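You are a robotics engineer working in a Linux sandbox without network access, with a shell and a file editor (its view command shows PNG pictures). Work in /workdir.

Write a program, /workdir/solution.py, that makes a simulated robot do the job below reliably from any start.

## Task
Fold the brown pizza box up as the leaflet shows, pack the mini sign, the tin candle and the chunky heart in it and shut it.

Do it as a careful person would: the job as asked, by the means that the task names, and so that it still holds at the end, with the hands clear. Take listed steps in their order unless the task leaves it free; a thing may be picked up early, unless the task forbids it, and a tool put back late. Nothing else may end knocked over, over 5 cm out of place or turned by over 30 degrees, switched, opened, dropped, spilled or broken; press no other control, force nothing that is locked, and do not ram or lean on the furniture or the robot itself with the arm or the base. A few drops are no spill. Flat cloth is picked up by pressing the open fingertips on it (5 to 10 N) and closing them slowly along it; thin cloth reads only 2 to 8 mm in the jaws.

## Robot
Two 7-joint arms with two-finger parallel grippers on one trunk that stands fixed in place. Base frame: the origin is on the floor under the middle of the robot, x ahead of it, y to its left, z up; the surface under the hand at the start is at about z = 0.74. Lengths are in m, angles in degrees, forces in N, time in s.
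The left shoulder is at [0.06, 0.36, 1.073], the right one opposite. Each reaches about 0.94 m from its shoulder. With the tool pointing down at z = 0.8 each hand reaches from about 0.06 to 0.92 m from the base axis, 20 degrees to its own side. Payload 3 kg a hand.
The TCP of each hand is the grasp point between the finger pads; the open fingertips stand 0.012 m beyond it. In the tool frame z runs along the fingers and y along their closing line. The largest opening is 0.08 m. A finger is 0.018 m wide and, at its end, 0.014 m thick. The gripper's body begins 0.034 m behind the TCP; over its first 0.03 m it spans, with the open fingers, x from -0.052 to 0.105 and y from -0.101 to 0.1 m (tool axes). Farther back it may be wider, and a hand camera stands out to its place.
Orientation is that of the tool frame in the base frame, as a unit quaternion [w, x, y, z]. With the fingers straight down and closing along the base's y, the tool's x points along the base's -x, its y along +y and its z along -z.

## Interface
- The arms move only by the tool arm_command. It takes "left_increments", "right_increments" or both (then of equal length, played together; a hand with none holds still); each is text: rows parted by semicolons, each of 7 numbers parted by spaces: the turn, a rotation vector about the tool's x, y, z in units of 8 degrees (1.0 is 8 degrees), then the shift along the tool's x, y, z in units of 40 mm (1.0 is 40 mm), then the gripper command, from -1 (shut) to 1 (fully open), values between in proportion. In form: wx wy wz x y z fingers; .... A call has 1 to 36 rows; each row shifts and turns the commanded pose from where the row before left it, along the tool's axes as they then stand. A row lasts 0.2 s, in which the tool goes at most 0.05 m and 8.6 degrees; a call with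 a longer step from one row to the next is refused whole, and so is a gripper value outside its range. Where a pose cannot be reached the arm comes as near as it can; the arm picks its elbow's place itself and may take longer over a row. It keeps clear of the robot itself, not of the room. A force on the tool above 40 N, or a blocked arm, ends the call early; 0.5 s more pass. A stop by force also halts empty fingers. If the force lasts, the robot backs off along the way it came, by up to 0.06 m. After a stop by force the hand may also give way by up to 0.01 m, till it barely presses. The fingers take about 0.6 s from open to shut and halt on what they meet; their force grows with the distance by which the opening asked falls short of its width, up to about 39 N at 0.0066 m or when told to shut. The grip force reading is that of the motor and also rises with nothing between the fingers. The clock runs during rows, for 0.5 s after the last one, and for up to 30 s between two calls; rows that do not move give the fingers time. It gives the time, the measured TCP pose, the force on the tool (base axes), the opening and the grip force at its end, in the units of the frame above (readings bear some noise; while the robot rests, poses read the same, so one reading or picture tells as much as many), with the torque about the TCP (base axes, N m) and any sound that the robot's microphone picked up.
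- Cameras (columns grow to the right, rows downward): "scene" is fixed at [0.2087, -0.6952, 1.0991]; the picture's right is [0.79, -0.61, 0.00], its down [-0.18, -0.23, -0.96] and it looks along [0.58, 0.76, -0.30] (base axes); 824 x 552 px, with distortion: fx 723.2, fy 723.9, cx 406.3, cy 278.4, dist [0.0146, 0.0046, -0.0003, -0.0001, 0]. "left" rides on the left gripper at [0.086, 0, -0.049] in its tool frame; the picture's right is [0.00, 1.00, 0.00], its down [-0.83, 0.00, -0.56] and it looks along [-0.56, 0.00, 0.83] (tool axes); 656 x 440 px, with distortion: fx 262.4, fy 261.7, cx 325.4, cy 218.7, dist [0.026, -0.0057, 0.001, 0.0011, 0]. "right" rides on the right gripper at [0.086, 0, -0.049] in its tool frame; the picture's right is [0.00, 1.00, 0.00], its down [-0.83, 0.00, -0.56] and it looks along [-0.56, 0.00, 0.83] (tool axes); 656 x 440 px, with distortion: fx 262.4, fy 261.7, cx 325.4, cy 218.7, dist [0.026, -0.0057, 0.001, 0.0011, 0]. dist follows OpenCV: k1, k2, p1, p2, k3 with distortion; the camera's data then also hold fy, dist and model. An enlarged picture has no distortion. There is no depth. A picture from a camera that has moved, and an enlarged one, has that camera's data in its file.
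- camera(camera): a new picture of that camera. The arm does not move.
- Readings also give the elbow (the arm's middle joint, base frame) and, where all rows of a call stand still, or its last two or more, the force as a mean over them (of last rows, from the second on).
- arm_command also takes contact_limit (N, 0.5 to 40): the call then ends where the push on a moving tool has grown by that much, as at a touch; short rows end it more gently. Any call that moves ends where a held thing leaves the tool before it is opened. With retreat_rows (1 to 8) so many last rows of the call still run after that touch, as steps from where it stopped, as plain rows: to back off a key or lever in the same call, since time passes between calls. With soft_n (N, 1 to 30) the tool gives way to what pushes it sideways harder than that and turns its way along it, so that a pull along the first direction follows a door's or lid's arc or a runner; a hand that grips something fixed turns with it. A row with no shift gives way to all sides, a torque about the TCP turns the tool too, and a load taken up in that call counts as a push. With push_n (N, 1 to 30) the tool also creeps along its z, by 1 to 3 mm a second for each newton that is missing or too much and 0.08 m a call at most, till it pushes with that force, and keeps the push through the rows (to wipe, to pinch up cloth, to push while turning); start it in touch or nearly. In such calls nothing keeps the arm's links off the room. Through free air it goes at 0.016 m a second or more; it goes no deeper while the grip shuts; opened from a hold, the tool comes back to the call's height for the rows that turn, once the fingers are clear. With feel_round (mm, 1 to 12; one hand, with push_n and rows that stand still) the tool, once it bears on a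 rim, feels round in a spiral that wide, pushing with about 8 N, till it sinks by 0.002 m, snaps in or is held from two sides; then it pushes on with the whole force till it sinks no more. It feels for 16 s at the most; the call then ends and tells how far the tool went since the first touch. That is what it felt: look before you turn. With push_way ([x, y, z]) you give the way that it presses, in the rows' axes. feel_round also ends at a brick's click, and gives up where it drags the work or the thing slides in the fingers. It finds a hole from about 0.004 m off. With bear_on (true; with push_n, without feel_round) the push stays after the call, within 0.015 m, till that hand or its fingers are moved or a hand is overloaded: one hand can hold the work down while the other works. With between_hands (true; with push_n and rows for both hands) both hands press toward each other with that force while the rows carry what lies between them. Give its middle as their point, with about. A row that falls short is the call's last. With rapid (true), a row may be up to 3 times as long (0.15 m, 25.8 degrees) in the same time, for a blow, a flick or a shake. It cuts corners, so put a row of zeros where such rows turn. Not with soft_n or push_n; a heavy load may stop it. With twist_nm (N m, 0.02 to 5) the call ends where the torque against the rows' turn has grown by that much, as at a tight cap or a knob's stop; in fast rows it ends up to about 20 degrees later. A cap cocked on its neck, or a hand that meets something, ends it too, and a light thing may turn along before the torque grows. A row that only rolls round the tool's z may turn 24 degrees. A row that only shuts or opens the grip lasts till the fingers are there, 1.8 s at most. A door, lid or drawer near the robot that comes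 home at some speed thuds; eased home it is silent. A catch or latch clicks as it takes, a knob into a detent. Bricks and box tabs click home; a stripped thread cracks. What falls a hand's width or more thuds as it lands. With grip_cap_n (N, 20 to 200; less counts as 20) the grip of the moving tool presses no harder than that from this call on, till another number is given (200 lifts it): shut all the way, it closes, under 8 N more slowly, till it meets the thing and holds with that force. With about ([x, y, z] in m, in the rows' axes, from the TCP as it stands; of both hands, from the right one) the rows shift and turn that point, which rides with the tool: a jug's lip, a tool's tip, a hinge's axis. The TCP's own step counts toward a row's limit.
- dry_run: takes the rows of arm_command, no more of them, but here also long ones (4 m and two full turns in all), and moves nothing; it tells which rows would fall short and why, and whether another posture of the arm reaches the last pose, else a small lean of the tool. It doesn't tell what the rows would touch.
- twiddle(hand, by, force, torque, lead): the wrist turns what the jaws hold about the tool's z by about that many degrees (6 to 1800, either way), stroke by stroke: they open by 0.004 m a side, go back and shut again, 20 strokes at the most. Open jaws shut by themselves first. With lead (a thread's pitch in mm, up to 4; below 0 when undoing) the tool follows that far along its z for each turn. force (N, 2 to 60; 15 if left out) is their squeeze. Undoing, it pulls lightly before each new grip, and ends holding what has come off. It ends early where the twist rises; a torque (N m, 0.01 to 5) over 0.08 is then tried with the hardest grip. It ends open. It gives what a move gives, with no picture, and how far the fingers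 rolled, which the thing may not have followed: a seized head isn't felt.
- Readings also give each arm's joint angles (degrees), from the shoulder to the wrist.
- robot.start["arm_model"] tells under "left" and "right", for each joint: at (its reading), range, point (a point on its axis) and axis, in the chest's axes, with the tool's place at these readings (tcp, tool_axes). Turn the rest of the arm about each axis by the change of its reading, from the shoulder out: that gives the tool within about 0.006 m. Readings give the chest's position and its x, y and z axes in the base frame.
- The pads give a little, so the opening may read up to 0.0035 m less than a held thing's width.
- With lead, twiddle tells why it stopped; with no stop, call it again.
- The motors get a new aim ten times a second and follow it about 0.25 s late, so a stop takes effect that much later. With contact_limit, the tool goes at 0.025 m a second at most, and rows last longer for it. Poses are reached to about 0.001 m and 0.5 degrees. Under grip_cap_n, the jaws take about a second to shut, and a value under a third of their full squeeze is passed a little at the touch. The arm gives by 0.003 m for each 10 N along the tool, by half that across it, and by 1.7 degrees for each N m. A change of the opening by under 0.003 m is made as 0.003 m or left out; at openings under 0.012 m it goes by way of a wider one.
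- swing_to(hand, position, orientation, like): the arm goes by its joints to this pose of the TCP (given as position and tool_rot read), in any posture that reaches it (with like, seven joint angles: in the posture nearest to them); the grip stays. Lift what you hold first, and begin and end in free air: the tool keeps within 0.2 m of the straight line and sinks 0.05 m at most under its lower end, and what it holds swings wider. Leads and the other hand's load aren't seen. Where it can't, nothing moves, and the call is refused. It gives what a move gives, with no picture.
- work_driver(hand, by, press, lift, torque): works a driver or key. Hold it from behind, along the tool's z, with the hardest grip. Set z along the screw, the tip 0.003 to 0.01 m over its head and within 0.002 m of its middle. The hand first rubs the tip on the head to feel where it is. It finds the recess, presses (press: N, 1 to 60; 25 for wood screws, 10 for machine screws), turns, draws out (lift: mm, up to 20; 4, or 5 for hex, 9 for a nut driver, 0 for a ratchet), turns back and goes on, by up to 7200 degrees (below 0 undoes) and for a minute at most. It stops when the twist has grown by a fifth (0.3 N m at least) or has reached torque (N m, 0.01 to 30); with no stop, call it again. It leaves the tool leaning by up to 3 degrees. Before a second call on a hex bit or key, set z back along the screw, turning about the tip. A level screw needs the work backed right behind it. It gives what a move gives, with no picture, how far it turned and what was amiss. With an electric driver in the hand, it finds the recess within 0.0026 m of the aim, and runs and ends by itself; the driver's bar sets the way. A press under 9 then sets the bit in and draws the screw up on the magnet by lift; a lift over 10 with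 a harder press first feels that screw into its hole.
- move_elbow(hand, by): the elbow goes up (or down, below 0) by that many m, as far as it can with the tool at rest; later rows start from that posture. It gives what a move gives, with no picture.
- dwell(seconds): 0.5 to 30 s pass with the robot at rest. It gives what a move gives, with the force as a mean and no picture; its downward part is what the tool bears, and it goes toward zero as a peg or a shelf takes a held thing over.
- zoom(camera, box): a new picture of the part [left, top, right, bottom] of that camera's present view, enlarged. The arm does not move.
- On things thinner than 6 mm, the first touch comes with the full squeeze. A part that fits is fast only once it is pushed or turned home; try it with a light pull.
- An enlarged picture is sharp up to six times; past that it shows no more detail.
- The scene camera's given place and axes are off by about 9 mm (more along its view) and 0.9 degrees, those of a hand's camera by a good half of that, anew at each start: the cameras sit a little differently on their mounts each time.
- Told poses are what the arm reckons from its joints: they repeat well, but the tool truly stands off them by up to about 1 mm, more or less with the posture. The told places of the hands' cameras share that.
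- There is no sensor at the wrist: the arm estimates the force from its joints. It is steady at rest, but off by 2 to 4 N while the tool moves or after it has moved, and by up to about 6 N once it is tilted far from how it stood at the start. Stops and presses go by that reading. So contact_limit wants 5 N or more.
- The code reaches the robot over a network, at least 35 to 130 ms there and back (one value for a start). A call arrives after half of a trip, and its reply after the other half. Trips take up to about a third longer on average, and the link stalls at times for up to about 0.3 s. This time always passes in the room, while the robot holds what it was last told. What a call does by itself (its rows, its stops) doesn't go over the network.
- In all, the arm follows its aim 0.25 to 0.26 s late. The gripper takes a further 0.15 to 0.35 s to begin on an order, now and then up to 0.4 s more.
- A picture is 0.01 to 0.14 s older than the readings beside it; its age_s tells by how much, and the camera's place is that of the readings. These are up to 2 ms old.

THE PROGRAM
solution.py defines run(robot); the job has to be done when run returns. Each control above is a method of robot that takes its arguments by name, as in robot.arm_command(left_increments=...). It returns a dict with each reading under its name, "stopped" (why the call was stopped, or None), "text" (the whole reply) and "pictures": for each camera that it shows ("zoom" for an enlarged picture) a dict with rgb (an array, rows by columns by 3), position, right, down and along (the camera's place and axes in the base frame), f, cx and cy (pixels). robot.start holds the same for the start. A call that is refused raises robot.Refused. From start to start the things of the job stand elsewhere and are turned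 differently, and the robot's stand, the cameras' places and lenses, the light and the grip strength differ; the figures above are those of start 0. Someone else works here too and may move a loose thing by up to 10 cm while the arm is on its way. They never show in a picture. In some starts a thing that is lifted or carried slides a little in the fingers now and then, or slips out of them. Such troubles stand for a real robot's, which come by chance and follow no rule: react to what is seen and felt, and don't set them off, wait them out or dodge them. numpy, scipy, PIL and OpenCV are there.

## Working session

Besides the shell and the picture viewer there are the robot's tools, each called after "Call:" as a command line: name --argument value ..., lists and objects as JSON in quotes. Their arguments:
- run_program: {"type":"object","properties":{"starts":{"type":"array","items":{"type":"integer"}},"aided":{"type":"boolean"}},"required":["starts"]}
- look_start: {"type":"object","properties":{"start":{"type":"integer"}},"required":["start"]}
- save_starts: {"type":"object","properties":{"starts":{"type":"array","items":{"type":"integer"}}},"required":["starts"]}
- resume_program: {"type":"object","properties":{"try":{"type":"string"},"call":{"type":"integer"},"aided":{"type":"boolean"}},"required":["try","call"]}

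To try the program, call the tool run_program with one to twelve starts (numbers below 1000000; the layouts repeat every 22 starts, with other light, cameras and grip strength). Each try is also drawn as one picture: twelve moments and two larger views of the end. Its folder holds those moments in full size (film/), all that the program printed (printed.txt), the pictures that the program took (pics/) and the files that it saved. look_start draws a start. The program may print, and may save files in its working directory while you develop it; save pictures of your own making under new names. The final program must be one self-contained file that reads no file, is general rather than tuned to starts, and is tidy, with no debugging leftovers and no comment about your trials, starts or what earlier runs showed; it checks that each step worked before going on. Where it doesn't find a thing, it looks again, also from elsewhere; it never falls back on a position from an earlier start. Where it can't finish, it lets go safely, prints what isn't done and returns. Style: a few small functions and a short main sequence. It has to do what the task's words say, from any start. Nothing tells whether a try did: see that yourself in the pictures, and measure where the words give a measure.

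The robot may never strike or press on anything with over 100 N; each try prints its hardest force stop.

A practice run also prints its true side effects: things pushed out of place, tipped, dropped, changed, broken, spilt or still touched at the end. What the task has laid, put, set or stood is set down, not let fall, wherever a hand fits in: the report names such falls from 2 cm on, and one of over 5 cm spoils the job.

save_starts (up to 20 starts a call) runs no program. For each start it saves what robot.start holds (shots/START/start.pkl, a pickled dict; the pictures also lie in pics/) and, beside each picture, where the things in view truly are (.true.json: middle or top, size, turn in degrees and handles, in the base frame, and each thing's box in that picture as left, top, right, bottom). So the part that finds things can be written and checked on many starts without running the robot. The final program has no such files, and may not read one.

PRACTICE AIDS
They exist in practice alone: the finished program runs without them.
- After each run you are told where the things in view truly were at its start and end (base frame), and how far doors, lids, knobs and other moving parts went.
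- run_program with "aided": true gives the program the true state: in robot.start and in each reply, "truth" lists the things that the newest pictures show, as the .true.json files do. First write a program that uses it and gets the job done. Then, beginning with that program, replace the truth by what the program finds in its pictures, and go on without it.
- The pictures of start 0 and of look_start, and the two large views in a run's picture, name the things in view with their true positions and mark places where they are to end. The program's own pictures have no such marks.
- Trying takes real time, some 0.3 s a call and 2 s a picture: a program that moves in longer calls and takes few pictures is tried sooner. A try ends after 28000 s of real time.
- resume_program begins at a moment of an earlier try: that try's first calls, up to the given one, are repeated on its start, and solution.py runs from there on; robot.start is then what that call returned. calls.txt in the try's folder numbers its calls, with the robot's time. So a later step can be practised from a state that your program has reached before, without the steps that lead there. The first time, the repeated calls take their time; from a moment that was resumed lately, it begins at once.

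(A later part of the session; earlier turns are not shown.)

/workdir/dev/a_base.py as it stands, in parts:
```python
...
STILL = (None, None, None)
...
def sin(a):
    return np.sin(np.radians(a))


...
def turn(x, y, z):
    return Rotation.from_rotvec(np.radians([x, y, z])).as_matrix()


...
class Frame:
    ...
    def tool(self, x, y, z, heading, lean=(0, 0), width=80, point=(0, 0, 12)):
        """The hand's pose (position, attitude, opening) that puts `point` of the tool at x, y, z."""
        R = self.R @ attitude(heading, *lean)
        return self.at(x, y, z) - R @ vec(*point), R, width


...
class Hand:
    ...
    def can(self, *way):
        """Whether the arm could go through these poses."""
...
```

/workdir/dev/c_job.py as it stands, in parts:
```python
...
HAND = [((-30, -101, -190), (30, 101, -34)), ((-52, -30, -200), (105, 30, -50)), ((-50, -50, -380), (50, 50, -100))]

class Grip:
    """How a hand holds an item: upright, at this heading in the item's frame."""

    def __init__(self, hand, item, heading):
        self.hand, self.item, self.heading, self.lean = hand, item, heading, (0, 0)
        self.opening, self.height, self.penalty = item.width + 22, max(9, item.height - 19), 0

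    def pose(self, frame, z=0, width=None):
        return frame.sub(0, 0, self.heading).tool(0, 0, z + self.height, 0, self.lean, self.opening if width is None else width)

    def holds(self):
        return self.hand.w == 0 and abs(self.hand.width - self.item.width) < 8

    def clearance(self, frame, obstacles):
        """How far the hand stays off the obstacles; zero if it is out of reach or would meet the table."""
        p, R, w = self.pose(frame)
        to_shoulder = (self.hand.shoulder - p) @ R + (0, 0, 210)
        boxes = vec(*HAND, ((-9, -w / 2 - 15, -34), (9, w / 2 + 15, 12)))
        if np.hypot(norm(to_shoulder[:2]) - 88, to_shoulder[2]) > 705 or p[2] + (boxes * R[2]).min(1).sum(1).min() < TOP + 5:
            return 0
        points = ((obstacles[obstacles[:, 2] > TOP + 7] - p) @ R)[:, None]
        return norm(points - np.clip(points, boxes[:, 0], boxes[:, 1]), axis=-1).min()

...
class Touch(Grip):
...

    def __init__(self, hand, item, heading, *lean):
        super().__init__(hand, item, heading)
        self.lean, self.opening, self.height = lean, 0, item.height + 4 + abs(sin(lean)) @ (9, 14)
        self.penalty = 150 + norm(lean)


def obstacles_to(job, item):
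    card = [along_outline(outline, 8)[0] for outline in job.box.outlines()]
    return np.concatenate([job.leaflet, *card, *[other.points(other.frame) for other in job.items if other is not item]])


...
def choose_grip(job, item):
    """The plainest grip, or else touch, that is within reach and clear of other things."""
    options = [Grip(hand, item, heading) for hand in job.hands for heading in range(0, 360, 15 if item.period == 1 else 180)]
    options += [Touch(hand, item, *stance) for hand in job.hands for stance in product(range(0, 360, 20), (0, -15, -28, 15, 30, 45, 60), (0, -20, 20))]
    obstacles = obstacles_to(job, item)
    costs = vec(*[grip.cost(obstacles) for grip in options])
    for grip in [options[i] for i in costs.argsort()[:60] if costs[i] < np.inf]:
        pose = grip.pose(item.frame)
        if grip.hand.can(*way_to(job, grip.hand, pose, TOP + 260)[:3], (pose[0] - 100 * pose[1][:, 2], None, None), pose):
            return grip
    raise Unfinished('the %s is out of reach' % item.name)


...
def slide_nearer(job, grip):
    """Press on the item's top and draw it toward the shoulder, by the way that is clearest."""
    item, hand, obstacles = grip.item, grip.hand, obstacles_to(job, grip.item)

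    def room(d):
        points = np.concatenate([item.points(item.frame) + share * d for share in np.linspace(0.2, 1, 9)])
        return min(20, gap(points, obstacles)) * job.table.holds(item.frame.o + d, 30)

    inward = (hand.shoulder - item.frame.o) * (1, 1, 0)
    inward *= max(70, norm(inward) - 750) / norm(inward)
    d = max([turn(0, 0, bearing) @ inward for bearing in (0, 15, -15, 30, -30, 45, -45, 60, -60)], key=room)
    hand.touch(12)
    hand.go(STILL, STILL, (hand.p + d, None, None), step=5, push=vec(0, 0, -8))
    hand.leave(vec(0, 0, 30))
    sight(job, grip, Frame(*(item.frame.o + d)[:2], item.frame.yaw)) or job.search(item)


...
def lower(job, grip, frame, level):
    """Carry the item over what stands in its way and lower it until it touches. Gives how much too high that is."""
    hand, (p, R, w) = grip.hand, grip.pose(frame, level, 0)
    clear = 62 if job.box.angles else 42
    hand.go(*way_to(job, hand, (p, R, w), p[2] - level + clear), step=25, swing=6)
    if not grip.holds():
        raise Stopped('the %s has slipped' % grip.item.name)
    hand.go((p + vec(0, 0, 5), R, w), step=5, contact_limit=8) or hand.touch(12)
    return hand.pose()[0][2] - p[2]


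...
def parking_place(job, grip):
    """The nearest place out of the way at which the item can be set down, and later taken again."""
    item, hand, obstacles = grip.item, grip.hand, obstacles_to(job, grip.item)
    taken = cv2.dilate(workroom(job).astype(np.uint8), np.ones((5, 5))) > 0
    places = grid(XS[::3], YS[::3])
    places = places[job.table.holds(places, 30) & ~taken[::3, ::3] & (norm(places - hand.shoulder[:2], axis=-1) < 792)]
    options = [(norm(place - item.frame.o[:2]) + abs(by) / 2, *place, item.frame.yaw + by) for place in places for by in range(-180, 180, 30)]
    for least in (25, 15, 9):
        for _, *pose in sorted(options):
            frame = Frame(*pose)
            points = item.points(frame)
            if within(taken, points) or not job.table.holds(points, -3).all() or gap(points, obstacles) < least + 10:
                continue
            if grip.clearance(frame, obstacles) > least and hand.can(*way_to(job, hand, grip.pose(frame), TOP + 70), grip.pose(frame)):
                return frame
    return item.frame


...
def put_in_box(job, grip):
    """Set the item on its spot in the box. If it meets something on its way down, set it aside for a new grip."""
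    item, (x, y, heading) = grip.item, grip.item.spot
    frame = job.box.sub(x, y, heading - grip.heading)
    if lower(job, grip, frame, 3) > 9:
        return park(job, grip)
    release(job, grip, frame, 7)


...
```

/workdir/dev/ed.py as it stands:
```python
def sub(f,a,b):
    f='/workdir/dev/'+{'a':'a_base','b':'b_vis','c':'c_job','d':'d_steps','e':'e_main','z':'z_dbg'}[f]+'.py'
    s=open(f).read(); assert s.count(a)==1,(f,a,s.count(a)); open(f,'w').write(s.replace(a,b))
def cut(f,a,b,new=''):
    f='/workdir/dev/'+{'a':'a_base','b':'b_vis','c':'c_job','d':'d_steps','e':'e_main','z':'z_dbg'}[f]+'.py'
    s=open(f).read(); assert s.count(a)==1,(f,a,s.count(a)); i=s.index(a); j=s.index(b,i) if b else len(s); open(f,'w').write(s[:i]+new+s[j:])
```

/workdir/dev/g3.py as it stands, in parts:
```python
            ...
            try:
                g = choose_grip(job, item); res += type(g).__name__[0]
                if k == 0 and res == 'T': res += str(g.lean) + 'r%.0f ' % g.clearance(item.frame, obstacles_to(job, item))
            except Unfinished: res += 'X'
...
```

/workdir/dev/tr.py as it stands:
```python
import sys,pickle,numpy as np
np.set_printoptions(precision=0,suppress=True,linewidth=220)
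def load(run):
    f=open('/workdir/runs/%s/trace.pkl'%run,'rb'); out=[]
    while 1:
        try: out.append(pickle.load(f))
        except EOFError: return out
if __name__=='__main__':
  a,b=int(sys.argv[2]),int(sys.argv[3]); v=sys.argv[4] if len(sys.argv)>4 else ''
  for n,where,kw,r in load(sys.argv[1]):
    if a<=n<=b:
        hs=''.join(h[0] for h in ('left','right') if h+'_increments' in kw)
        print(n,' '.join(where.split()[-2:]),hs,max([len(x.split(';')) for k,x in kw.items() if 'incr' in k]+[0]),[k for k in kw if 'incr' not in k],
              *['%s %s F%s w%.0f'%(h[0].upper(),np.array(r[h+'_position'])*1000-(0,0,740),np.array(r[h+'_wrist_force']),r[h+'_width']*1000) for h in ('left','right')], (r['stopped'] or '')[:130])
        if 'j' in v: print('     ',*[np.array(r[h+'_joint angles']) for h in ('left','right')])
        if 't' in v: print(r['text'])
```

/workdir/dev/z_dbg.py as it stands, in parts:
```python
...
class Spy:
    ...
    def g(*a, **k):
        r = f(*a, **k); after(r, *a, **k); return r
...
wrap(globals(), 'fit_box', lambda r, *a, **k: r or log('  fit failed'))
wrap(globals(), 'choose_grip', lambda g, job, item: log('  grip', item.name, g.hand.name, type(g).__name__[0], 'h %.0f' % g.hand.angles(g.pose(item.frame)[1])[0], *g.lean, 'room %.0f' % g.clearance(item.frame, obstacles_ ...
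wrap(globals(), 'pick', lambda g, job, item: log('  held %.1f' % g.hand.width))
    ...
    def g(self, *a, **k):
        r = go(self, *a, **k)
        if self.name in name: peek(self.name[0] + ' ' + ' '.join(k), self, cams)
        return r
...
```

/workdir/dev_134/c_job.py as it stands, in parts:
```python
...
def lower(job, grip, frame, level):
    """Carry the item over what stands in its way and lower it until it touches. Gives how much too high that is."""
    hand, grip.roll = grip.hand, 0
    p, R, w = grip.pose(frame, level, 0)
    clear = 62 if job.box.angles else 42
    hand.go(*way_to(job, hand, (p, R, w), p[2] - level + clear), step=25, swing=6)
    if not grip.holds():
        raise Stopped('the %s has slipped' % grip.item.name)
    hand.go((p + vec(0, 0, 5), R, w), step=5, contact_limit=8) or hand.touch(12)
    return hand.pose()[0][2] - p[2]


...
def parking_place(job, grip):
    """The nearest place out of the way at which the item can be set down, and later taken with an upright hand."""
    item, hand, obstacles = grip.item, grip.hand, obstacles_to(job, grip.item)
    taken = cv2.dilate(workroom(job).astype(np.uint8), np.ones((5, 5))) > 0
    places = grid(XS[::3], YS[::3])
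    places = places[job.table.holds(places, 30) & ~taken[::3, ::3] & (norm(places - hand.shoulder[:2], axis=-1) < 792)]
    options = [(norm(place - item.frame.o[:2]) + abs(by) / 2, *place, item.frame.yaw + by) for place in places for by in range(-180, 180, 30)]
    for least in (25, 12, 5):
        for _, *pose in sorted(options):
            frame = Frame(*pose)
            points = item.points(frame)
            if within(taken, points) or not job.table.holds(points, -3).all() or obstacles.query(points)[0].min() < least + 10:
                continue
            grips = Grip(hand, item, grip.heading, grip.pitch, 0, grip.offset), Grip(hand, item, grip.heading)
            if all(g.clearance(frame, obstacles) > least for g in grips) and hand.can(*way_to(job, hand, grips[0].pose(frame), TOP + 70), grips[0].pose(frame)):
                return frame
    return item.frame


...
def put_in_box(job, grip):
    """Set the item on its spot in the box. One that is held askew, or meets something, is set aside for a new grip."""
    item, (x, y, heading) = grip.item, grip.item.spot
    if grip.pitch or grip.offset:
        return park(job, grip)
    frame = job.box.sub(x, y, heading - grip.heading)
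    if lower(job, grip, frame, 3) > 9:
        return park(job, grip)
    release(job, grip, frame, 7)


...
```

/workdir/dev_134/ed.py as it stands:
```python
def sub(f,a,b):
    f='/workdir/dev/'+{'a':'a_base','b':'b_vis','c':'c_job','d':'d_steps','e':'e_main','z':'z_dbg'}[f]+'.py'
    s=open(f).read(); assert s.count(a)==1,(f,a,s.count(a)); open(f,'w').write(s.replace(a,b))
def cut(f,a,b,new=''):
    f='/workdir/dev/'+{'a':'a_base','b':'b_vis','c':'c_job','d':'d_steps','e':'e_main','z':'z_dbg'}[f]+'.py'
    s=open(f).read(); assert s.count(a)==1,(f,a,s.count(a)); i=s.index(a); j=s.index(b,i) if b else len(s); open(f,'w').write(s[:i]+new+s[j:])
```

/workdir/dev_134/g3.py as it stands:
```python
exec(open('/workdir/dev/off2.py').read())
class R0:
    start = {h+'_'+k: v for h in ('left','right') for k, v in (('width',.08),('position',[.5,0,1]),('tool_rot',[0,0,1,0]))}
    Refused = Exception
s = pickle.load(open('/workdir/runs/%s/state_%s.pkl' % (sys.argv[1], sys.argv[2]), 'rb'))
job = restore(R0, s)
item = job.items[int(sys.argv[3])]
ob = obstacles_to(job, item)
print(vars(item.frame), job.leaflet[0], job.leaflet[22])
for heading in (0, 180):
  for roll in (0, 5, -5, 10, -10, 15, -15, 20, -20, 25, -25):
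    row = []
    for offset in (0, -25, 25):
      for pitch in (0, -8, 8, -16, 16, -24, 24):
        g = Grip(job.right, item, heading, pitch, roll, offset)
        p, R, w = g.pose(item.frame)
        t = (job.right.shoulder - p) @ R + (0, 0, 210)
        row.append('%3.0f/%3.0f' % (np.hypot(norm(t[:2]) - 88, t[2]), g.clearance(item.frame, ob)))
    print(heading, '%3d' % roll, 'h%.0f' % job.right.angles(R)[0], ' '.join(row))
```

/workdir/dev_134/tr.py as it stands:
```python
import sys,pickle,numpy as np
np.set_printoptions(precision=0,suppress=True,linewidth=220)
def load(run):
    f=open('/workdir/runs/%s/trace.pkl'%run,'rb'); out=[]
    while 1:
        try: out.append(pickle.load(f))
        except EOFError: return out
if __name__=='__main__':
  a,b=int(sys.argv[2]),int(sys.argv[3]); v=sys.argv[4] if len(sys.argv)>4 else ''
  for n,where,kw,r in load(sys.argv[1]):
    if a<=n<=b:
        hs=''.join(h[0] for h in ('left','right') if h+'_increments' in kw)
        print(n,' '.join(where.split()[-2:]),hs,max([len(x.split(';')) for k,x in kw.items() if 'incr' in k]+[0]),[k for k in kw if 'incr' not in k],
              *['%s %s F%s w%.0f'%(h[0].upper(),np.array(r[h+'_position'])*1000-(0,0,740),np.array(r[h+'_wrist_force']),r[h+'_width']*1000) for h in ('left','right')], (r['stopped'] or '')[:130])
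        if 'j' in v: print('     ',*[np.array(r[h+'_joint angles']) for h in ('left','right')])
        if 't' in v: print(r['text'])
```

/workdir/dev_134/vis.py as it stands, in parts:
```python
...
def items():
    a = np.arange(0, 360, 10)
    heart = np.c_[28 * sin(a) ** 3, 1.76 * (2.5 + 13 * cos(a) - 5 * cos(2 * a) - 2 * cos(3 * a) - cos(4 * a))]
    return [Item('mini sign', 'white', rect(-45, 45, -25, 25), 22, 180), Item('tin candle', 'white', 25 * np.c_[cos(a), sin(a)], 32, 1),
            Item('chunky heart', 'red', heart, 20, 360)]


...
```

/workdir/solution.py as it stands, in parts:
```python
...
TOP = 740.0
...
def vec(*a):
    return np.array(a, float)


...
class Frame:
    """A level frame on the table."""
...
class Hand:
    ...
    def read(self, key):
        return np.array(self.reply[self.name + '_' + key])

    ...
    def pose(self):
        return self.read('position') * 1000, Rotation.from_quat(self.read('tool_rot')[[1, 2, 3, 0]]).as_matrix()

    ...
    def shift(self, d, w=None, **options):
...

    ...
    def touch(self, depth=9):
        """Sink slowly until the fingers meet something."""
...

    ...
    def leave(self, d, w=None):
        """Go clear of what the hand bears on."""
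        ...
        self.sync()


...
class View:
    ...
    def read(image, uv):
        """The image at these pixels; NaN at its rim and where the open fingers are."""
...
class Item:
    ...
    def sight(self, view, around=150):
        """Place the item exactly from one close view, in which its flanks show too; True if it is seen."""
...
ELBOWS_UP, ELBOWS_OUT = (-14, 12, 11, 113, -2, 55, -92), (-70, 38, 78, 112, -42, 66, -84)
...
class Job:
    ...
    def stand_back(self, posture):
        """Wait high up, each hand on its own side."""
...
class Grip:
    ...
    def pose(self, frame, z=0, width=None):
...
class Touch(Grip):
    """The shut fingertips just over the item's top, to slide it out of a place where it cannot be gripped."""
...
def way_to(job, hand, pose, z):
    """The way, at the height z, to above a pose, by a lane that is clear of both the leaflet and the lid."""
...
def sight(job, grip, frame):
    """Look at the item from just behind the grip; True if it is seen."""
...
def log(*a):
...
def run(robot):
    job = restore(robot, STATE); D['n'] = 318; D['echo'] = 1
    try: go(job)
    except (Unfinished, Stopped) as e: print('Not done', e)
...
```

```bash
cd /workdir && python3 dev/tr.py 139_start41 374 379 j; python3 dev/tr.py 139_start41 394 398;  python3 dev/tr.py 139_start41 343 347; python3 dev/tr.py 139_start41 377 377 t | head -12 | cut -c1-400; ls runs/139_start41/film runs/139_start41/pics | tr '\n' ' '
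```

```text
374 pick:809 _g:1464 l 2 [] L [799. 258.  77.] F[-0. -0. -0.] w0 R [ 659. -369.  273.] F[ 1.  2. -0.] w80 
      [ -1.  50.   9.  85.   8.  36. -56.] [-22.  13.  22. 112.  -6.  56. -87.]
375 pick:810 _g:1464 l 8 ['contact_limit'] L [806. 249.  38.] F[-0. -1. -0.] w0 R [ 659. -369.  273.] F[ 1.  2. -0.] w80 
      [  0.  56.   9.  81.   8.  35. -56.] [-22.  13.  22. 112.  -6.  56. -87.]
376 shift:237 _g:1464 l 24 ['contact_limit'] L [806. 249.  34.] F[-1. -1.  1.] w0 R [ 659. -369.  273.] F[ 1.  2. -0.] w80 stopped in row 15 (left hand): the force on the tool changed by as much as was asked; the commanded pose now lies on the row's lin
      [  0.  56.   9.  81.   8.  34. -56.] [-22.  13.  22. 112.  -6.  56. -87.]
377 slide_nearer:790 _g:1464 l 16 ['push_n', 'push_way'] L [744. 259.  34.] F[-2. -1.  1.] w0 R [ 659. -369.  273.] F[ 1.  0. -1.] w80 stopped in row 16 (left hand): the force on the tool passed its limit at 40 N (the readings are from after the stop); the commande
      [ -2.  47.  11. 100.   9.  24. -58.] [-22.  13.  22. 112.  -6.  56. -87.]
378 leave:263 _g:1464 l 5 [] L [743. 259. 130.] F[ 1.  0. -1.] w0 R [ 659. -369.  273.] F[0. 0. 0.] w80 
      [ -3.  35.  11. 103.   9.  32. -56.] [-22.  13.  22. 112.  -6.  56. -87.]
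379 leave:263 _g:1464 r 2 [] L [743. 259. 130.] F[ 1.  0. -1.] w0 R [ 659. -369.  273.] F[0. 0. 0.] w80 
      [ -3.  35.  11. 103.   9.  32. -56.] [-22.  13.  22. 112.  -6.  56. -87.]
394 pick:809 _g:1464 l 2 [] L [767. 258.  76.] F[ 1. -1.  0.] w0 R [ 660. -370.  272.] F[0. 2. 0.] w80 
395 pick:810 _g:1464 l 8 ['contact_limit'] L [767. 258.  37.] F[ 0. -0.  0.] w0 R [ 660. -370.  272.] F[0. 2. 0.] w80 
396 shift:237 _g:1464 l 24 ['contact_limit'] L [767. 258.  32.] F[-0.  0.  1.] w0 R [ 660. -370.  272.] F[-0.  2.  0.] w80 stopped in row 16 (left hand): the force on the tool changed by as much as was asked; the commanded pose now lies on the row's lin
397 slide_nearer:790 _g:1464 l 16 ['push_n', 'push_way'] L [700. 268.  32.] F[ 3. -1.  7.] w0 R [ 660. -370.  272.] F[ 1.  2. -1.] w80 
398 leave:263 _g:1464 l 3 [] L [698. 268.  58.] F[ 1. -1. -2.] w0 R [ 660. -370.  272.] F[ 0.  2. -1.] w80 
343 pick:809 _g:1464 r 2 [] L [660. 430. 272.] F[-0. -0. -0.] w80 R [ 864. -320.   89.] F[ 0.  2. -1.] w0 
344 pick:810 _g:1464 r 8 ['contact_limit'] L [660. 430. 272.] F[-0. -0. -0.] w80 R [ 869. -311.   50.] F[2. 0. 0.] w0 
345 shift:237 _g:1464 r 24 ['contact_limit'] L [660. 430. 272.] F[-0. -0. -0.] w80 R [ 870. -311.   45.] F[0. 1. 1.] w0 stopped in row 17 (right hand): the force on the tool changed by as much as was asked; the commanded pose now lies on the row's li
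346 slide_nearer:790 _g:1464 r 16 ['push_n', 'push_way'] L [660. 430. 272.] F[ 0. -0. -0.] w80 R [ 801. -316.   46.] F[5. 2. 7.] w0 
347 leave:263 _g:1464 r 3 [] L [660. 430. 272.] F[ 0. -0.  0.] w80 R [ 798. -316.   69.] F[ 1.  1. -2.] w0 
377 slide_nearer:790 _g:1464 l 16 ['push_n', 'push_way'] L [744. 259.  34.] F[-2. -1.  1.] w0 R [ 659. -369.  273.] F[ 1.  0. -1.] w80 stopped in row 16 (left hand): the force on the tool passed its limit at 40 N (the readings are from after the stop); the commande
time: 862.9
left_position: [0.7435, 0.259, 0.7741]
left_tool_rot: [0.118, 0.455, 0.881, -0.057]
left_wrist_force: [-1.7, -0.9, 0.9]
left_torque: [0.0, -0.22, -0.06]
left_width: 0.0
left_finger_force: 0.0
left_joint angles: [-2.4, 46.6, 10.7, 100.0, 8.8, 24.2, -58.1]
left_elbow: [0.346, 0.3571, 1.2309]
right_position: [0.659, -0.3691, 1.013]
right_tool_rot: [-0.002, -0.707, 0.707, -0.003]
runs/139_start41/film: 00_0s.png 01_34s.png 02_76s.png 03_120s.png 04_175s.png 05_255s.png 06_318s.png 07_454s.png 08_624s.png 09_774s.png 10_907s.png 11_1013s.png  runs/139_start41/pics: 368_right.json 368_right.png 373_right.json 373_right.png 385_right.json 385_right.png 387_left.json 387_left.png 388_right.json 388_right.png 393_right.json 393_right.png 400_right.json 400_right.png 405_right.json 405_right.png 417_right.json 417_right.png 419_left.json 419_left.png 420_right.json 420_right.png 425_left.json 425_left.png 434_left.json 434_left.png 435_right.json 435_right.png 437_left.json 437_left.png 438_right.json 438_right.png 440_left.json 440_left.png 441_right.json 441_right.png 446_left.json 446_left.png 453_left.json 453_left.png 459_left.json 459_left.png 470_left.json 470_left.png 472_left.json 472_left.png 473_right.json 473_right.png 488_left.json 488_left.png 489_right.json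 489_right.png 505_left.json 505_left.png 506_right.json 506_right.png 
```

```bash
cd /workdir && sh dev/build res 139_start41 368 <<'E'
def go(job):
    item = job.items[2]
    job.stand_back(ELBOWS_UP)
    hand = job.left
    for lean, depth, step, d in (((15, 0), 3, 5, (-50, 10)), ((0, 0), 3, 5, (-50, 10)), ((0, 0), 3, 2.5, (0, 50)), ((0, 0), 6, 5, (-50, 0)), ((30, 0), 3, 5, (-50, 0)), ((0, 20), 3, 5, (50, 0)), ((0, 0), 1.5, 5, (0, -50)), ((0, 0), 3, 10, (-50, 0))):
        grip = Touch(hand, item, (126 if lean[0] < 20 else 0) - item.frame.yaw, *lean)
        if hand.p[2] > TOP + 200: hand.go(*way_to(job, hand, grip.pose(item.frame), TOP + 260)[:3])
        sight(job, grip, item.frame)
        o = item.frame.o
        p, R, w = grip.pose(item.frame)
        hand.go((p - 40 * R[:, 2], R, w)); hand.go((p, R, w), step=5, contact_limit=10); hand.touch(12)
        hand.shift(vec(0, 0, -depth)); f0 = hand.read('wrist_force')
        hand.shift(vec(*d, 0), step=step); f1 = hand.read('wrist_force')
        hand.leave(vec(0, 0, 30))
        sight(job, grip, Frame(*(o[:2] + d), item.frame.yaw))
        log('RESULT', lean, depth, step, d, item.frame.o - o, f0, f1)
E
sed -i "s/D\['echo'\] = 1/D['echo'] = 0/" solution.py
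```

```text
(no output)
```

Call:
resume_program --try "139_start41" --call 368 --aided true

```text
start 41: the program ran to its end; ended at 943 s after 59 calls; force stops 1, the hardest at 40 N; side effects: order heart is still touched; picture: runs/140_start41/film.png
truly, at the start (base frame, m): brown pizza box middle [0.608, 0.016, 0.741], turned -173.0 degrees; mini sign middle [0.538, -0.375, 0.751], turned -118.0 degrees; brown pizza box inside top [0.608, 0.014, 0.743], turned -173.0 degrees; tin candle middle [0.875, -0.31, 0.756], turned -101.0 degrees; chunky heart middle [0.712, 0.261, 0.75], turned -158.0 degrees; brown pizza box lid flap middle [0.647, -0.314, 0.741], turned to 0.0 degrees (shut 90.0, open 0.0); brown pizza box lid middle [0.635, -0.209, 0.741], turned to 0.0 degrees (shut 90.0, open 0.0); brown pizza box right lid wing middle [0.535, -0.224, 0.741], turned to 0.0 degrees (shut 90.0, open 0.0); brown pizza box inner wall middle [0.588, 0.185, 0.741], turned to 0.0 degrees (shut 90.0, open 0.0); brown pizza box wall top middle [0.591, 0.158, 0.741], turned to -0.0 degrees (shut 90.0, open 0.0); brown pizza box left lid wing middle [0.735, -0.2, 0.741], turned to 0.0 degrees (shut 90.0, open 0.0); brown pizza box front wall middle [0.594, 0.131, 0.741], turned to -0.0 degrees (shut 90.0, open 0.0); brown pizza box left front ear middle [0.704, 0.146, 0.741], turned to -0.0 degrees (shut 90.0, open 0.0); brown pizza box back wall middle [0.622, -0.099, 0.741], turned to -0.0 degrees (shut 90.0, open 0.0); brown pizza box right front ear middle [0.484, 0.12, 0.741], turned to -0.0 degrees (shut 90.0, open 0.0); brown pizza box right back ear middle [0.512, -0.111, 0.741], turned to 0.0 degrees (shut 90.0, open 0.0)
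truly, at the end (base frame, m): brown pizza box middle [0.531, -0.031, 0.741], turned 120.0 degrees; mini sign middle [0.564, -0.047, 0.754], turned -151.0 degrees; brown pizza box inside top [0.529, -0.032, 0.743], turned 120.0 degrees; tin candle middle [0.534, 0.018, 0.759], turned -41.0 degrees; chunky heart middle [0.681, 0.303, 0.75], turned -156.0 degrees; brown pizza box right front ear middle [0.578, 0.063, 0.766], turned to 89.6 degrees (shut 90.0, open 0.0); brown pizza box front wall middle [0.61, 0.015, 0.766], turned to 89.4 degrees (shut 90.0, open 0.0); brown pizza box wall top middle [0.607, 0.013, 0.79], turned to 84.7 degrees (shut 90.0, open 0.0); brown pizza box inner wall middle [0.604, 0.011, 0.766], turned to 94.4 degrees (shut 90.0, open 0.0); tea towel middle [0.608, -0.557, 0.757], its own corners [[0.734, -0.555, 0.742], [0.639, -0.547, 0.741], [0.485, -0.625, 0.741], [0.557, -0.516, 0.755]], 19% lying open; brown pizza box right side middle [0.487, 0.044, 0.766], turned to 89.1 degrees (shut 90.0, open 0.0); brown pizza box left lid wing middle [0.43, -0.199, 0.852], turned to 52.2 degrees (shut 90.0, open 0.0); brown pizza box left side middle [0.575, -0.106, 0.766], turned to 89.1 degrees (shut 90.0, open 0.0); brown pizza box left back ear middle [0.484, -0.129, 0.766], turned to 86.6 degrees (shut 90.0, open 0.0); box leaflet middle [0.92, -0.015, 0.873], turned -86.0 degrees; brown pizza box lid flap middle [0.344, -0.141, 0.92], turned to 94.3 degrees (shut 90.0, open 0.0)
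truly, parts that move: brown pizza box lid flap turns from 90 (shut) to 0 (open) degrees: 0 at the start, 0 to 94.3 on the way, 94.3 at the end; brown pizza box lid turns from 90 (shut) to 0 (open) degrees: 0 at the start, 0 to 15.8 on the way, 15.8 at the end; brown pizza box right lid wing turns from 90 (shut) to 0 (open) degrees: 0 at the start, 0 to 49 on the way, 49 at the end; brown pizza box inner wall turns from 90 (shut) to 0 (open) degrees: 0 at the start, 0 to 94.4 on the way, 94.4 at the end; brown pizza box wall top turns from 90 (shut) to 0 (open) degrees: -0 at the start, -0 to 84.7 on the way, 84.7 at the end; brown pizza box left lid wing turns from 90 (shut) to 0 (open) degrees: 0 at the start, 0 to 52.2 on the way, 52.2 at the end; brown pizza box front wall turns from 90 (shut) to 0 (open) degrees: -0 at the start, -0 to 89.4 on the way, 89.4 at the end; brown pizza box left front ear turns from 90 (shut) to 0 (open) degrees: -0 at the start, -0 to -0 on the way, -0 at the end
Not done stopped in row 5 (left hand): the force on the tool passed its limit at 40 N (the readings are from after the stop); the commanded pose is now the measured one
```

```bash
cd /workdir && grep -E "RESULT|STOP" runs/140_start41/log.txt
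```

```text
380/863s RESULT (15, 0) 3 5 (-50, 10) [-35.8   6.2   0. ] [-1.5  0.2  5.5] [ 3.  -2.2  5. ]
390/880s RESULT (0, 0) 3 5 (-50, 10) [-27.8   6.8   0. ] [ 1.4 -1.   4.3] [ 2.8 -3.4  5.1]
400/897s RESULT (0, 0) 3 2.5 (0, 50) [ 1.6 46.2  0. ] [-0.5 -1.1  6.8] [ 0.8 -3.9  4.7]
410/911s RESULT (0, 0) 6 5 (-50, 0) [-37.8  -1.8   0. ] [-3.4 -0.1 12.1] [4.8 0.1 9.6]
420/928s RESULT (30, 0) 3 5 (-50, 0) [-33.2   0.8   0. ] [-1.3 -0.7  6.4] [ 5.2 -1.2  7.2]
427/943s   STOP stopped in row 5 (left hand): the force on the tool passed its limit at 40 N (the readings are from after the stop); the commanded pose is now the mea 
```

```bash
cd /workdir && python3 - <<'E'
exec(open('/workdir/dev/ed.py').read())
cut('c', "class Grip:", "    def holds(self):", '''class Grip:
    """How a hand holds an item: its heading in the item's frame, and its lean about and across the closing line."""

    def __init__(self, hand, item, heading, pitch=0, roll=0):
        self.hand, self.item, self.heading, self.pitch, self.roll = hand, item, heading, pitch, roll
        self.opening, self.height, self.penalty = item.width + 22, max(9, item.height - 19), 3 * abs(pitch) + 6 * abs(roll)

    def pose(self, frame, z=0, width=None):
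        z += self.height + 0.3 * abs(self.roll)
        return frame.sub(0, 0, self.heading).tool(0, 0, z, 0, (-self.pitch, self.roll), self.opening if width is None else width)

''')
sub('c', "boxes = vec(*HAND, ((-9, -w / 2 - 15, -34), (9, w / 2 + 15, 12)))", "boxes = vec(*HAND, ((-9, -w / 2 - 15, -34), (9, w / 2 + 15, 12)))")
sub('c', ".min(1).sum(1).min() < TOP + 5:", ".min(1).sum(1).min() < TOP + 2:")
cut('c', "    def __init__(self, hand, item, heading, *lean):", "def obstacles_to(", '''    def __init__(self, hand, item, heading, pitch, roll):
        super().__init__(hand, item, heading, pitch, roll)
        self.opening, self.height, self.penalty = 0, item.height + 4 + 9 * sin(abs(pitch)), 250 + abs(pitch) + abs(roll)


''')
cut('c', "    options = [Grip(hand, item, heading) for", "    obstacles = obstacles_to(job, item)\n    costs", '''    grips = product(range(0, 360, 15 if item.period == 1 else 180), (0, -8, 8, -16, 16, -24, 24, 32, 40, 46), (0, 5, -5, 10, -10))
    touches = product(range(0, 360, 20), (0, -15, -28, 15, 30, 45, 60), (0, -20, 20))
    options = [kind(hand, item, *stance) for kind, stances in ((Grip, grips), (Touch, touches)) for stance in stances for hand in job.hands]
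''')
sub('c', """    inward *= max(70, norm(inward) - 750) / norm(inward)
    d = max([turn(0, 0, bearing) @ inward for bearing in (0, 15, -15, 30, -30, 45, -45, 60, -60)], key=room)
    hand.touch(12)
    hand.go(STILL, STILL, (hand.p + d, None, None), step=5, push=vec(0, 0, -8))
""", """    d = max([turn(0, 0, bearing) @ inward * 55 / norm(inward) for bearing in (0, 15, -15, 30, -30, 45, -45, 60, -60)], key=room)
    hand.touch(12)
    hand.shift(vec(0, 0, -3.5))
    hand.shift(d, step=4)
""")
sub('c', "    hand, (p, R, w) = grip.hand, grip.pose(frame, level, 0)", "    hand, grip.roll = grip.hand, 0\n    p, R, w = grip.pose(frame, level, 0)")
sub('c', "and later taken again.", "and later taken with an upright hand.")
sub('c', """            if grip.clearance(frame, obstacles) > least and hand.can(*way_to(job, hand, grip.pose(frame), TOP + 70), grip.pose(frame)):
""", """            grips = Grip(hand, item, grip.heading, grip.pitch), Grip(hand, item, grip.heading)
            if all(g.clearance(frame, obstacles) > least for g in grips) and hand.can(*way_to(job, hand, grips[0].pose(frame), TOP + 70), grips[0].pose(frame)):
""")
sub('c', "axis=-1) < 792)]", "axis=-1) < 772)]")
sub('c', "If it meets something on its way down, set it aside for a new grip.", "One that is held askew, or meets something, is set aside for a new grip.")
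sub('c', """    frame = job.box.sub(x, y, heading - grip.heading)
    if lower(job, grip, frame, 3) > 9:
""", """    frame = job.box.sub(x, y, heading - grip.heading)
    if grip.pitch or lower(job, grip, frame, 3) > 9:
""")
sub('z', "*g.lean, 'room", "g.pitch, g.roll, 'room")
E
sed -i "s/res += type(g).__name__\[0\]/res += 'T' if isinstance(g, Touch) else 'p' if g.pitch else 'r' if g.roll else 'G'/; s/if k == 0 and res == 'T': res += str(g.lean)/if k == 0 and res != 'G': res += str((g.pitch, g.roll))/" dev/g3.py; python3 dev/g3.py; sed -n '/^class Grip/,/^def pick/p' dev/c_job.py
```

```text
20 sign [ 619. -364.] G.......G candle [ 919. -346.] p(-24, 0)r77 XppGp.XX heart [818. 316.] G...G..pp 0.10s
19 sign [ 536. -373.] G........ candle [ 873. -310.] p(-16, 0)r25 ...G...X heart [713. 260.] GGGGG...T 0.19s
8 sign [ 611. -372.] G..GGGGG. candle [ 929. -333.] p(32, 0)r21 X...ppXX heart [639. 252.] G...GG..G 0.14s
18 sign [ 576. -287.] G..GGG.G. candle [ 911. -265.] p(-24, 0)r46 XppGGpXX heart [598. 361.] G...G...G 0.10s
17 sign [ 565. -311.] G.....G.. candle [ 876. -435.] p(-16, 0)r123 p..G...X heart [639. 240.] GG.GGG..G 0.21s
16 sign [ 510. -320.] G........ candle [ 846. -257.] p(-8, 0)r56 ....GppT heart [731. 366.] G...G..GG 0.11s
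4 sign [ 578. -480.] G........ candle [ 555. -354.] G.G...... heart [830. 225.] Gp.GGGppp 0.18s
3 sign [ 881. -268.] T(-15, 0)r29 ....GTTX candle [ 521. -262.] G.G...GGG heart [555. 321.] GG.G.G... 0.16s
15 sign [ 867. -296.] p(-24, 0)r13 ...GG.TX candle [ 505. -265.] G.....GG. heart [629. 357.] G...GG..G 0.15s
12 sign [ 594. -384.] G........ candle [ 586. -283.] G........ heart [771. 315.] G...GGGpp 0.17s
11 sign [ 589. -266.] G.....G.. candle [ 910. -366.] p(-24, 0)r95 Xp.G...X heart [663. 317.] G...GG.GG 0.16s
1 sign [ 565. -411.] G........ candle [ 688. -425.] GGG.....G heart [796. 261.] G...G...T 0.08s
21 sign [ 923. -335.] p(46, 0)r53 ..pGp.XX candle [ 696. -377.] G...G...G heart [673. 330.] G...G...G 0.10s
2 sign [ 581. -242.] G......GG candle [ 815. -269.] G.GGG.... heart [874. 363.] p(-16, 0)r88 T.G...TX 0.09s
0 sign [ 620. -330.] G........ candle [ 753. -322.] GG......p heart [871. 328.] r(0, 10)r188 T.GG..TX 0.12s
9 sign [ 628. -231.] G...G.... candle [ 902. -213.] p(-24, 0)r47 XT.....X heart [753. 411.] GGGGG..Tp 0.18s
7 sign [ 699. -481.] GG.G..... candle [ 900. -380.] p(-24, 0)r64 XpGGG.XX heart [800. 249.] G...G..pp 0.09s
5 sign [ 639. -451.] G......G. candle [ 807. -432.] Gp...G.pp heart [717. 237.] G...G...G 0.09s
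14 sign [ 639. -411.] G........ candle [ 737. -363.] GG......G heart [904. 316.] p(-24, 0)r72 ...GGp.X 0.10s
13 sign [ 700. -328.] GG...G.GG candle [ 947. -294.] T(45, 0)r64 X.ppppXX heart [758. 306.] G...G..Gp 0.11s
6 sign [ 616. -325.] G...G...G candle [ 843. -316.] G..GG...p heart [661. 348.] G...G..GG 0.13s
10 sign [ 566. -314.] G..G..... candle [ 847. -295.] p(-8, 0)r71 T...G.pp heart [565. 319.] GG.G.G..G 0.18s
class Grip:
    """How a hand holds an item: its heading in the item's frame, and its lean about and across the closing line."""

    def __init__(self, hand, item, heading, pitch=0, roll=0):
        self.hand, self.item, self.heading, self.pitch, self.roll = hand, item, heading, pitch, roll
        self.opening, self.height, self.penalty = item.width + 22, max(9, item.height - 19), 3 * abs(pitch) + 6 * abs(roll)

    def pose(self, frame, z=0, width=None):
        z += self.height + 0.3 * abs(self.roll)
        return frame.sub(0, 0, self.heading).tool(0, 0, z, 0, (-self.pitch, self.roll), self.opening if width is None else width)

    def holds(self):
        return self.hand.w == 0 and abs(self.hand.width - self.item.width) < 8

    def clearance(self, frame, obstacles):
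        """How far the hand stays off the obstacles; zero if it is out of reach or would meet the table."""
        p, R, w = self.pose(frame)
        to_shoulder = (self.hand.shoulder - p) @ R + (0, 0, 210)
        boxes = vec(*HAND, ((-9, -w / 2 - 15, -34), (9, w / 2 + 15, 12)))
        if np.hypot(norm(to_shoulder[:2]) - 88, to_shoulder[2]) > 705 or p[2] + (boxes * R[2]).min(1).sum(1).min() < TOP + 2:
            return 0
        points = ((obstacles[obstacles[:, 2] > TOP + 7] - p) @ R)[:, None]
        return norm(points - np.clip(points, boxes[:, 0], boxes[:, 1]), axis=-1).min()

    def cost(self, obstacles):
        frame = self.item.frame
        room, twist = self.clearance(frame, obstacles), abs(self.hand.angles(self.pose(frame)[1])[0] - 180 + 60 * self.hand.side)
        if room < 6 or twist > 170:
            return np.inf
        return self.penalty + 500 / (min(room, 35) - 5) + twist / 20 + abs(frame.o[1] - self.hand.shoulder[1]) / 5


class Touch(Grip):
    """The shut fingertips just over the item's top, to slide it out of a place where it cannot be gripped."""

    def __init__(self, hand, item, heading, pitch, roll):
        super().__init__(hand, item, heading, pitch, roll)
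        self.opening, self.height, self.penalty = 0, item.height + 4 + 9 * sin(abs(pitch)), 250 + abs(pitch) + abs(roll)


def obstacles_to(job, item):
    card = [along_outline(outline, 8)[0] for outline in job.box.outlines()]
    return np.concatenate([job.leaflet, *card, *[other.points(other.frame) for other in job.items if other is not item]])


def gap(points, obstacles):
    """How far things on the table are from these points, seen from above."""
    return cdist(points[:, :2], obstacles[obstacles[:, 2] < TOP + 40, :2]).min()


def way_to(job, hand, pose, z):
    """The way, at the height z, to above a pose, by a lane that is clear of both the leaflet and the lid."""
    (x, y, _), R, w = pose
    lane = job.table.near + 115
    return [(vec(*hand.p[:2], z), None, None), (vec(lane, hand.p[1], z), None, None), (vec(lane, y, z), R, w), (vec(x, y, z), R, w)]


def choose_grip(job, item):
    """The plainest grip, or else touch, that is within reach and clear of other things."""
    grips = product(range(0, 360, 15 if item.period == 1 else 180), (0, -8, 8, -16, 16, -24, 24, 32, 40, 46), (0, 5, -5, 10, -10))
    touches = product(range(0, 360, 20), (0, -15, -28, 15, 30, 45, 60), (0, -20, 20))
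    options = [kind(hand, item, *stance) for kind, stances in ((Grip, grips), (Touch, touches)) for stance in stances for hand in job.hands]
    obstacles = obstacles_to(job, item)
    costs = vec(*[grip.cost(obstacles) for grip in options])
    for grip in [options[i] for i in costs.argsort()[:60] if costs[i] < np.inf]:
        pose = grip.pose(item.frame)
        if grip.hand.can(*way_to(job, grip.hand, pose, TOP + 260)[:3], (pose[0] - 100 * pose[1][:, 2], None, None), pose):
            return grip
    raise Unfinished('the %s is out of reach' % item.name)


def sight(job, grip, frame):
    """Look at the item from just behind the grip; True if it is seen."""
    p, R, _ = grip.pose(frame)
    grip.hand.go((p - 100 * R[:, 2], R, 80))
    grip.item.frame = frame
    return grip.item.sight(job.view(grip.hand))


def slide_nearer(job, grip):
    """Press on the item's top and draw it toward the shoulder, by the way that is clearest."""
    item, hand, obstacles = grip.item, grip.hand, obstacles_to(job, grip.item)

    def room(d):
        points = np.concatenate([item.points(item.frame) + share * d for share in np.linspace(0.2, 1, 9)])
        return min(20, gap(points, obstacles)) * job.table.holds(item.frame.o + d, 30)

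    inward = (hand.shoulder - item.frame.o) * (1, 1, 0)
    d = max([turn(0, 0, bearing) @ inward * 55 / norm(inward) for bearing in (0, 15, -15, 30, -30, 45, -45, 60, -60)], key=room)
    hand.touch(12)
    hand.shift(vec(0, 0, -3.5))
    hand.shift(d, step=4)
    hand.leave(vec(0, 0, 30))
    sight(job, grip, Frame(*(item.frame.o + d)[:2], item.frame.yaw)) or job.search(item)


def pick(job, item):
```

```bash
cd /workdir; ls dev; cat dev/build; wc -l dev/a_base.py dev/b_vis.py dev/c_job.py dev/d_steps.py dev/e_main.py; ls runs | tail -5
```

```text
a_base.py
b_vis.py
build
c1.py
c2.py
c3.py
c4.py
c5.py
c6.py
c7.py
c8.py
c_job.py
cl.py
d_steps.py
dbg.py
e_main.py
ed.py
el.py
g2.py
g3.py
gaps.py
hf.py
js.sh
kin.py
layouts.py
lib0.py
lib1.py
lib2.py
looks.txt
m1.jpg
m1.png
m2.jpg
mean.npy
mk
mock.py
mont.py
o1.py
off.py
off2.py
opt.py
ortho.py
res.npy
s2.py
s3.py
scan.py
sm.py
steps.py
steps_080.py
sv.py
sw.py
t1.py
t10.py
t2.py
t3.py
t4.py
t5.py
t6.py
t7.py
t8.py
t9.py
tk.txt
top.py
tr.py
vis.py
world.py
z_dbg.py
#!/bin/sh
# build            -> final solution;  build dbg -> with logging;  build res TRY CALL <<code -> resume helper
cd /workdir/dev
cat a_base.py b_vis.py c_job.py d_steps.py e_main.py > ../solution.py
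[ -n "$1" ] && cat z_dbg.py >> ../solution.py
if [ "$1" = res ]; then
python3 - "$2" "$3" >> ../solution.py <<'P'
import sys,base64
print("STATE = pickle.loads(__import__('base64').b64decode(%r))" % base64.b64encode(open('/workdir/runs/%s/state_%s.pkl'%(sys.argv[1],sys.argv[2]),'rb').read()))
print("def run(robot):\n    job = restore(robot, STATE); D['n'] = %s; D['echo'] = 1\n    try: go(job)\n    except (Unfinished, Stopped) as e: print('Not done', e)" % sys.argv[2])
P
cat >> ../solution.py
fi
[ "$1" = add ] && cat >> ../solution.py
python3 -c "exec(open('/workdir/solution.py').read())"
  290 dev/a_base.py
  282 dev/b_vis.py
  358 dev/c_job.py
  329 dev/d_steps.py
  113 dev/e_main.py
 1372 total
136_start42
137_start18
138_start18
139_start41
140_start41
```

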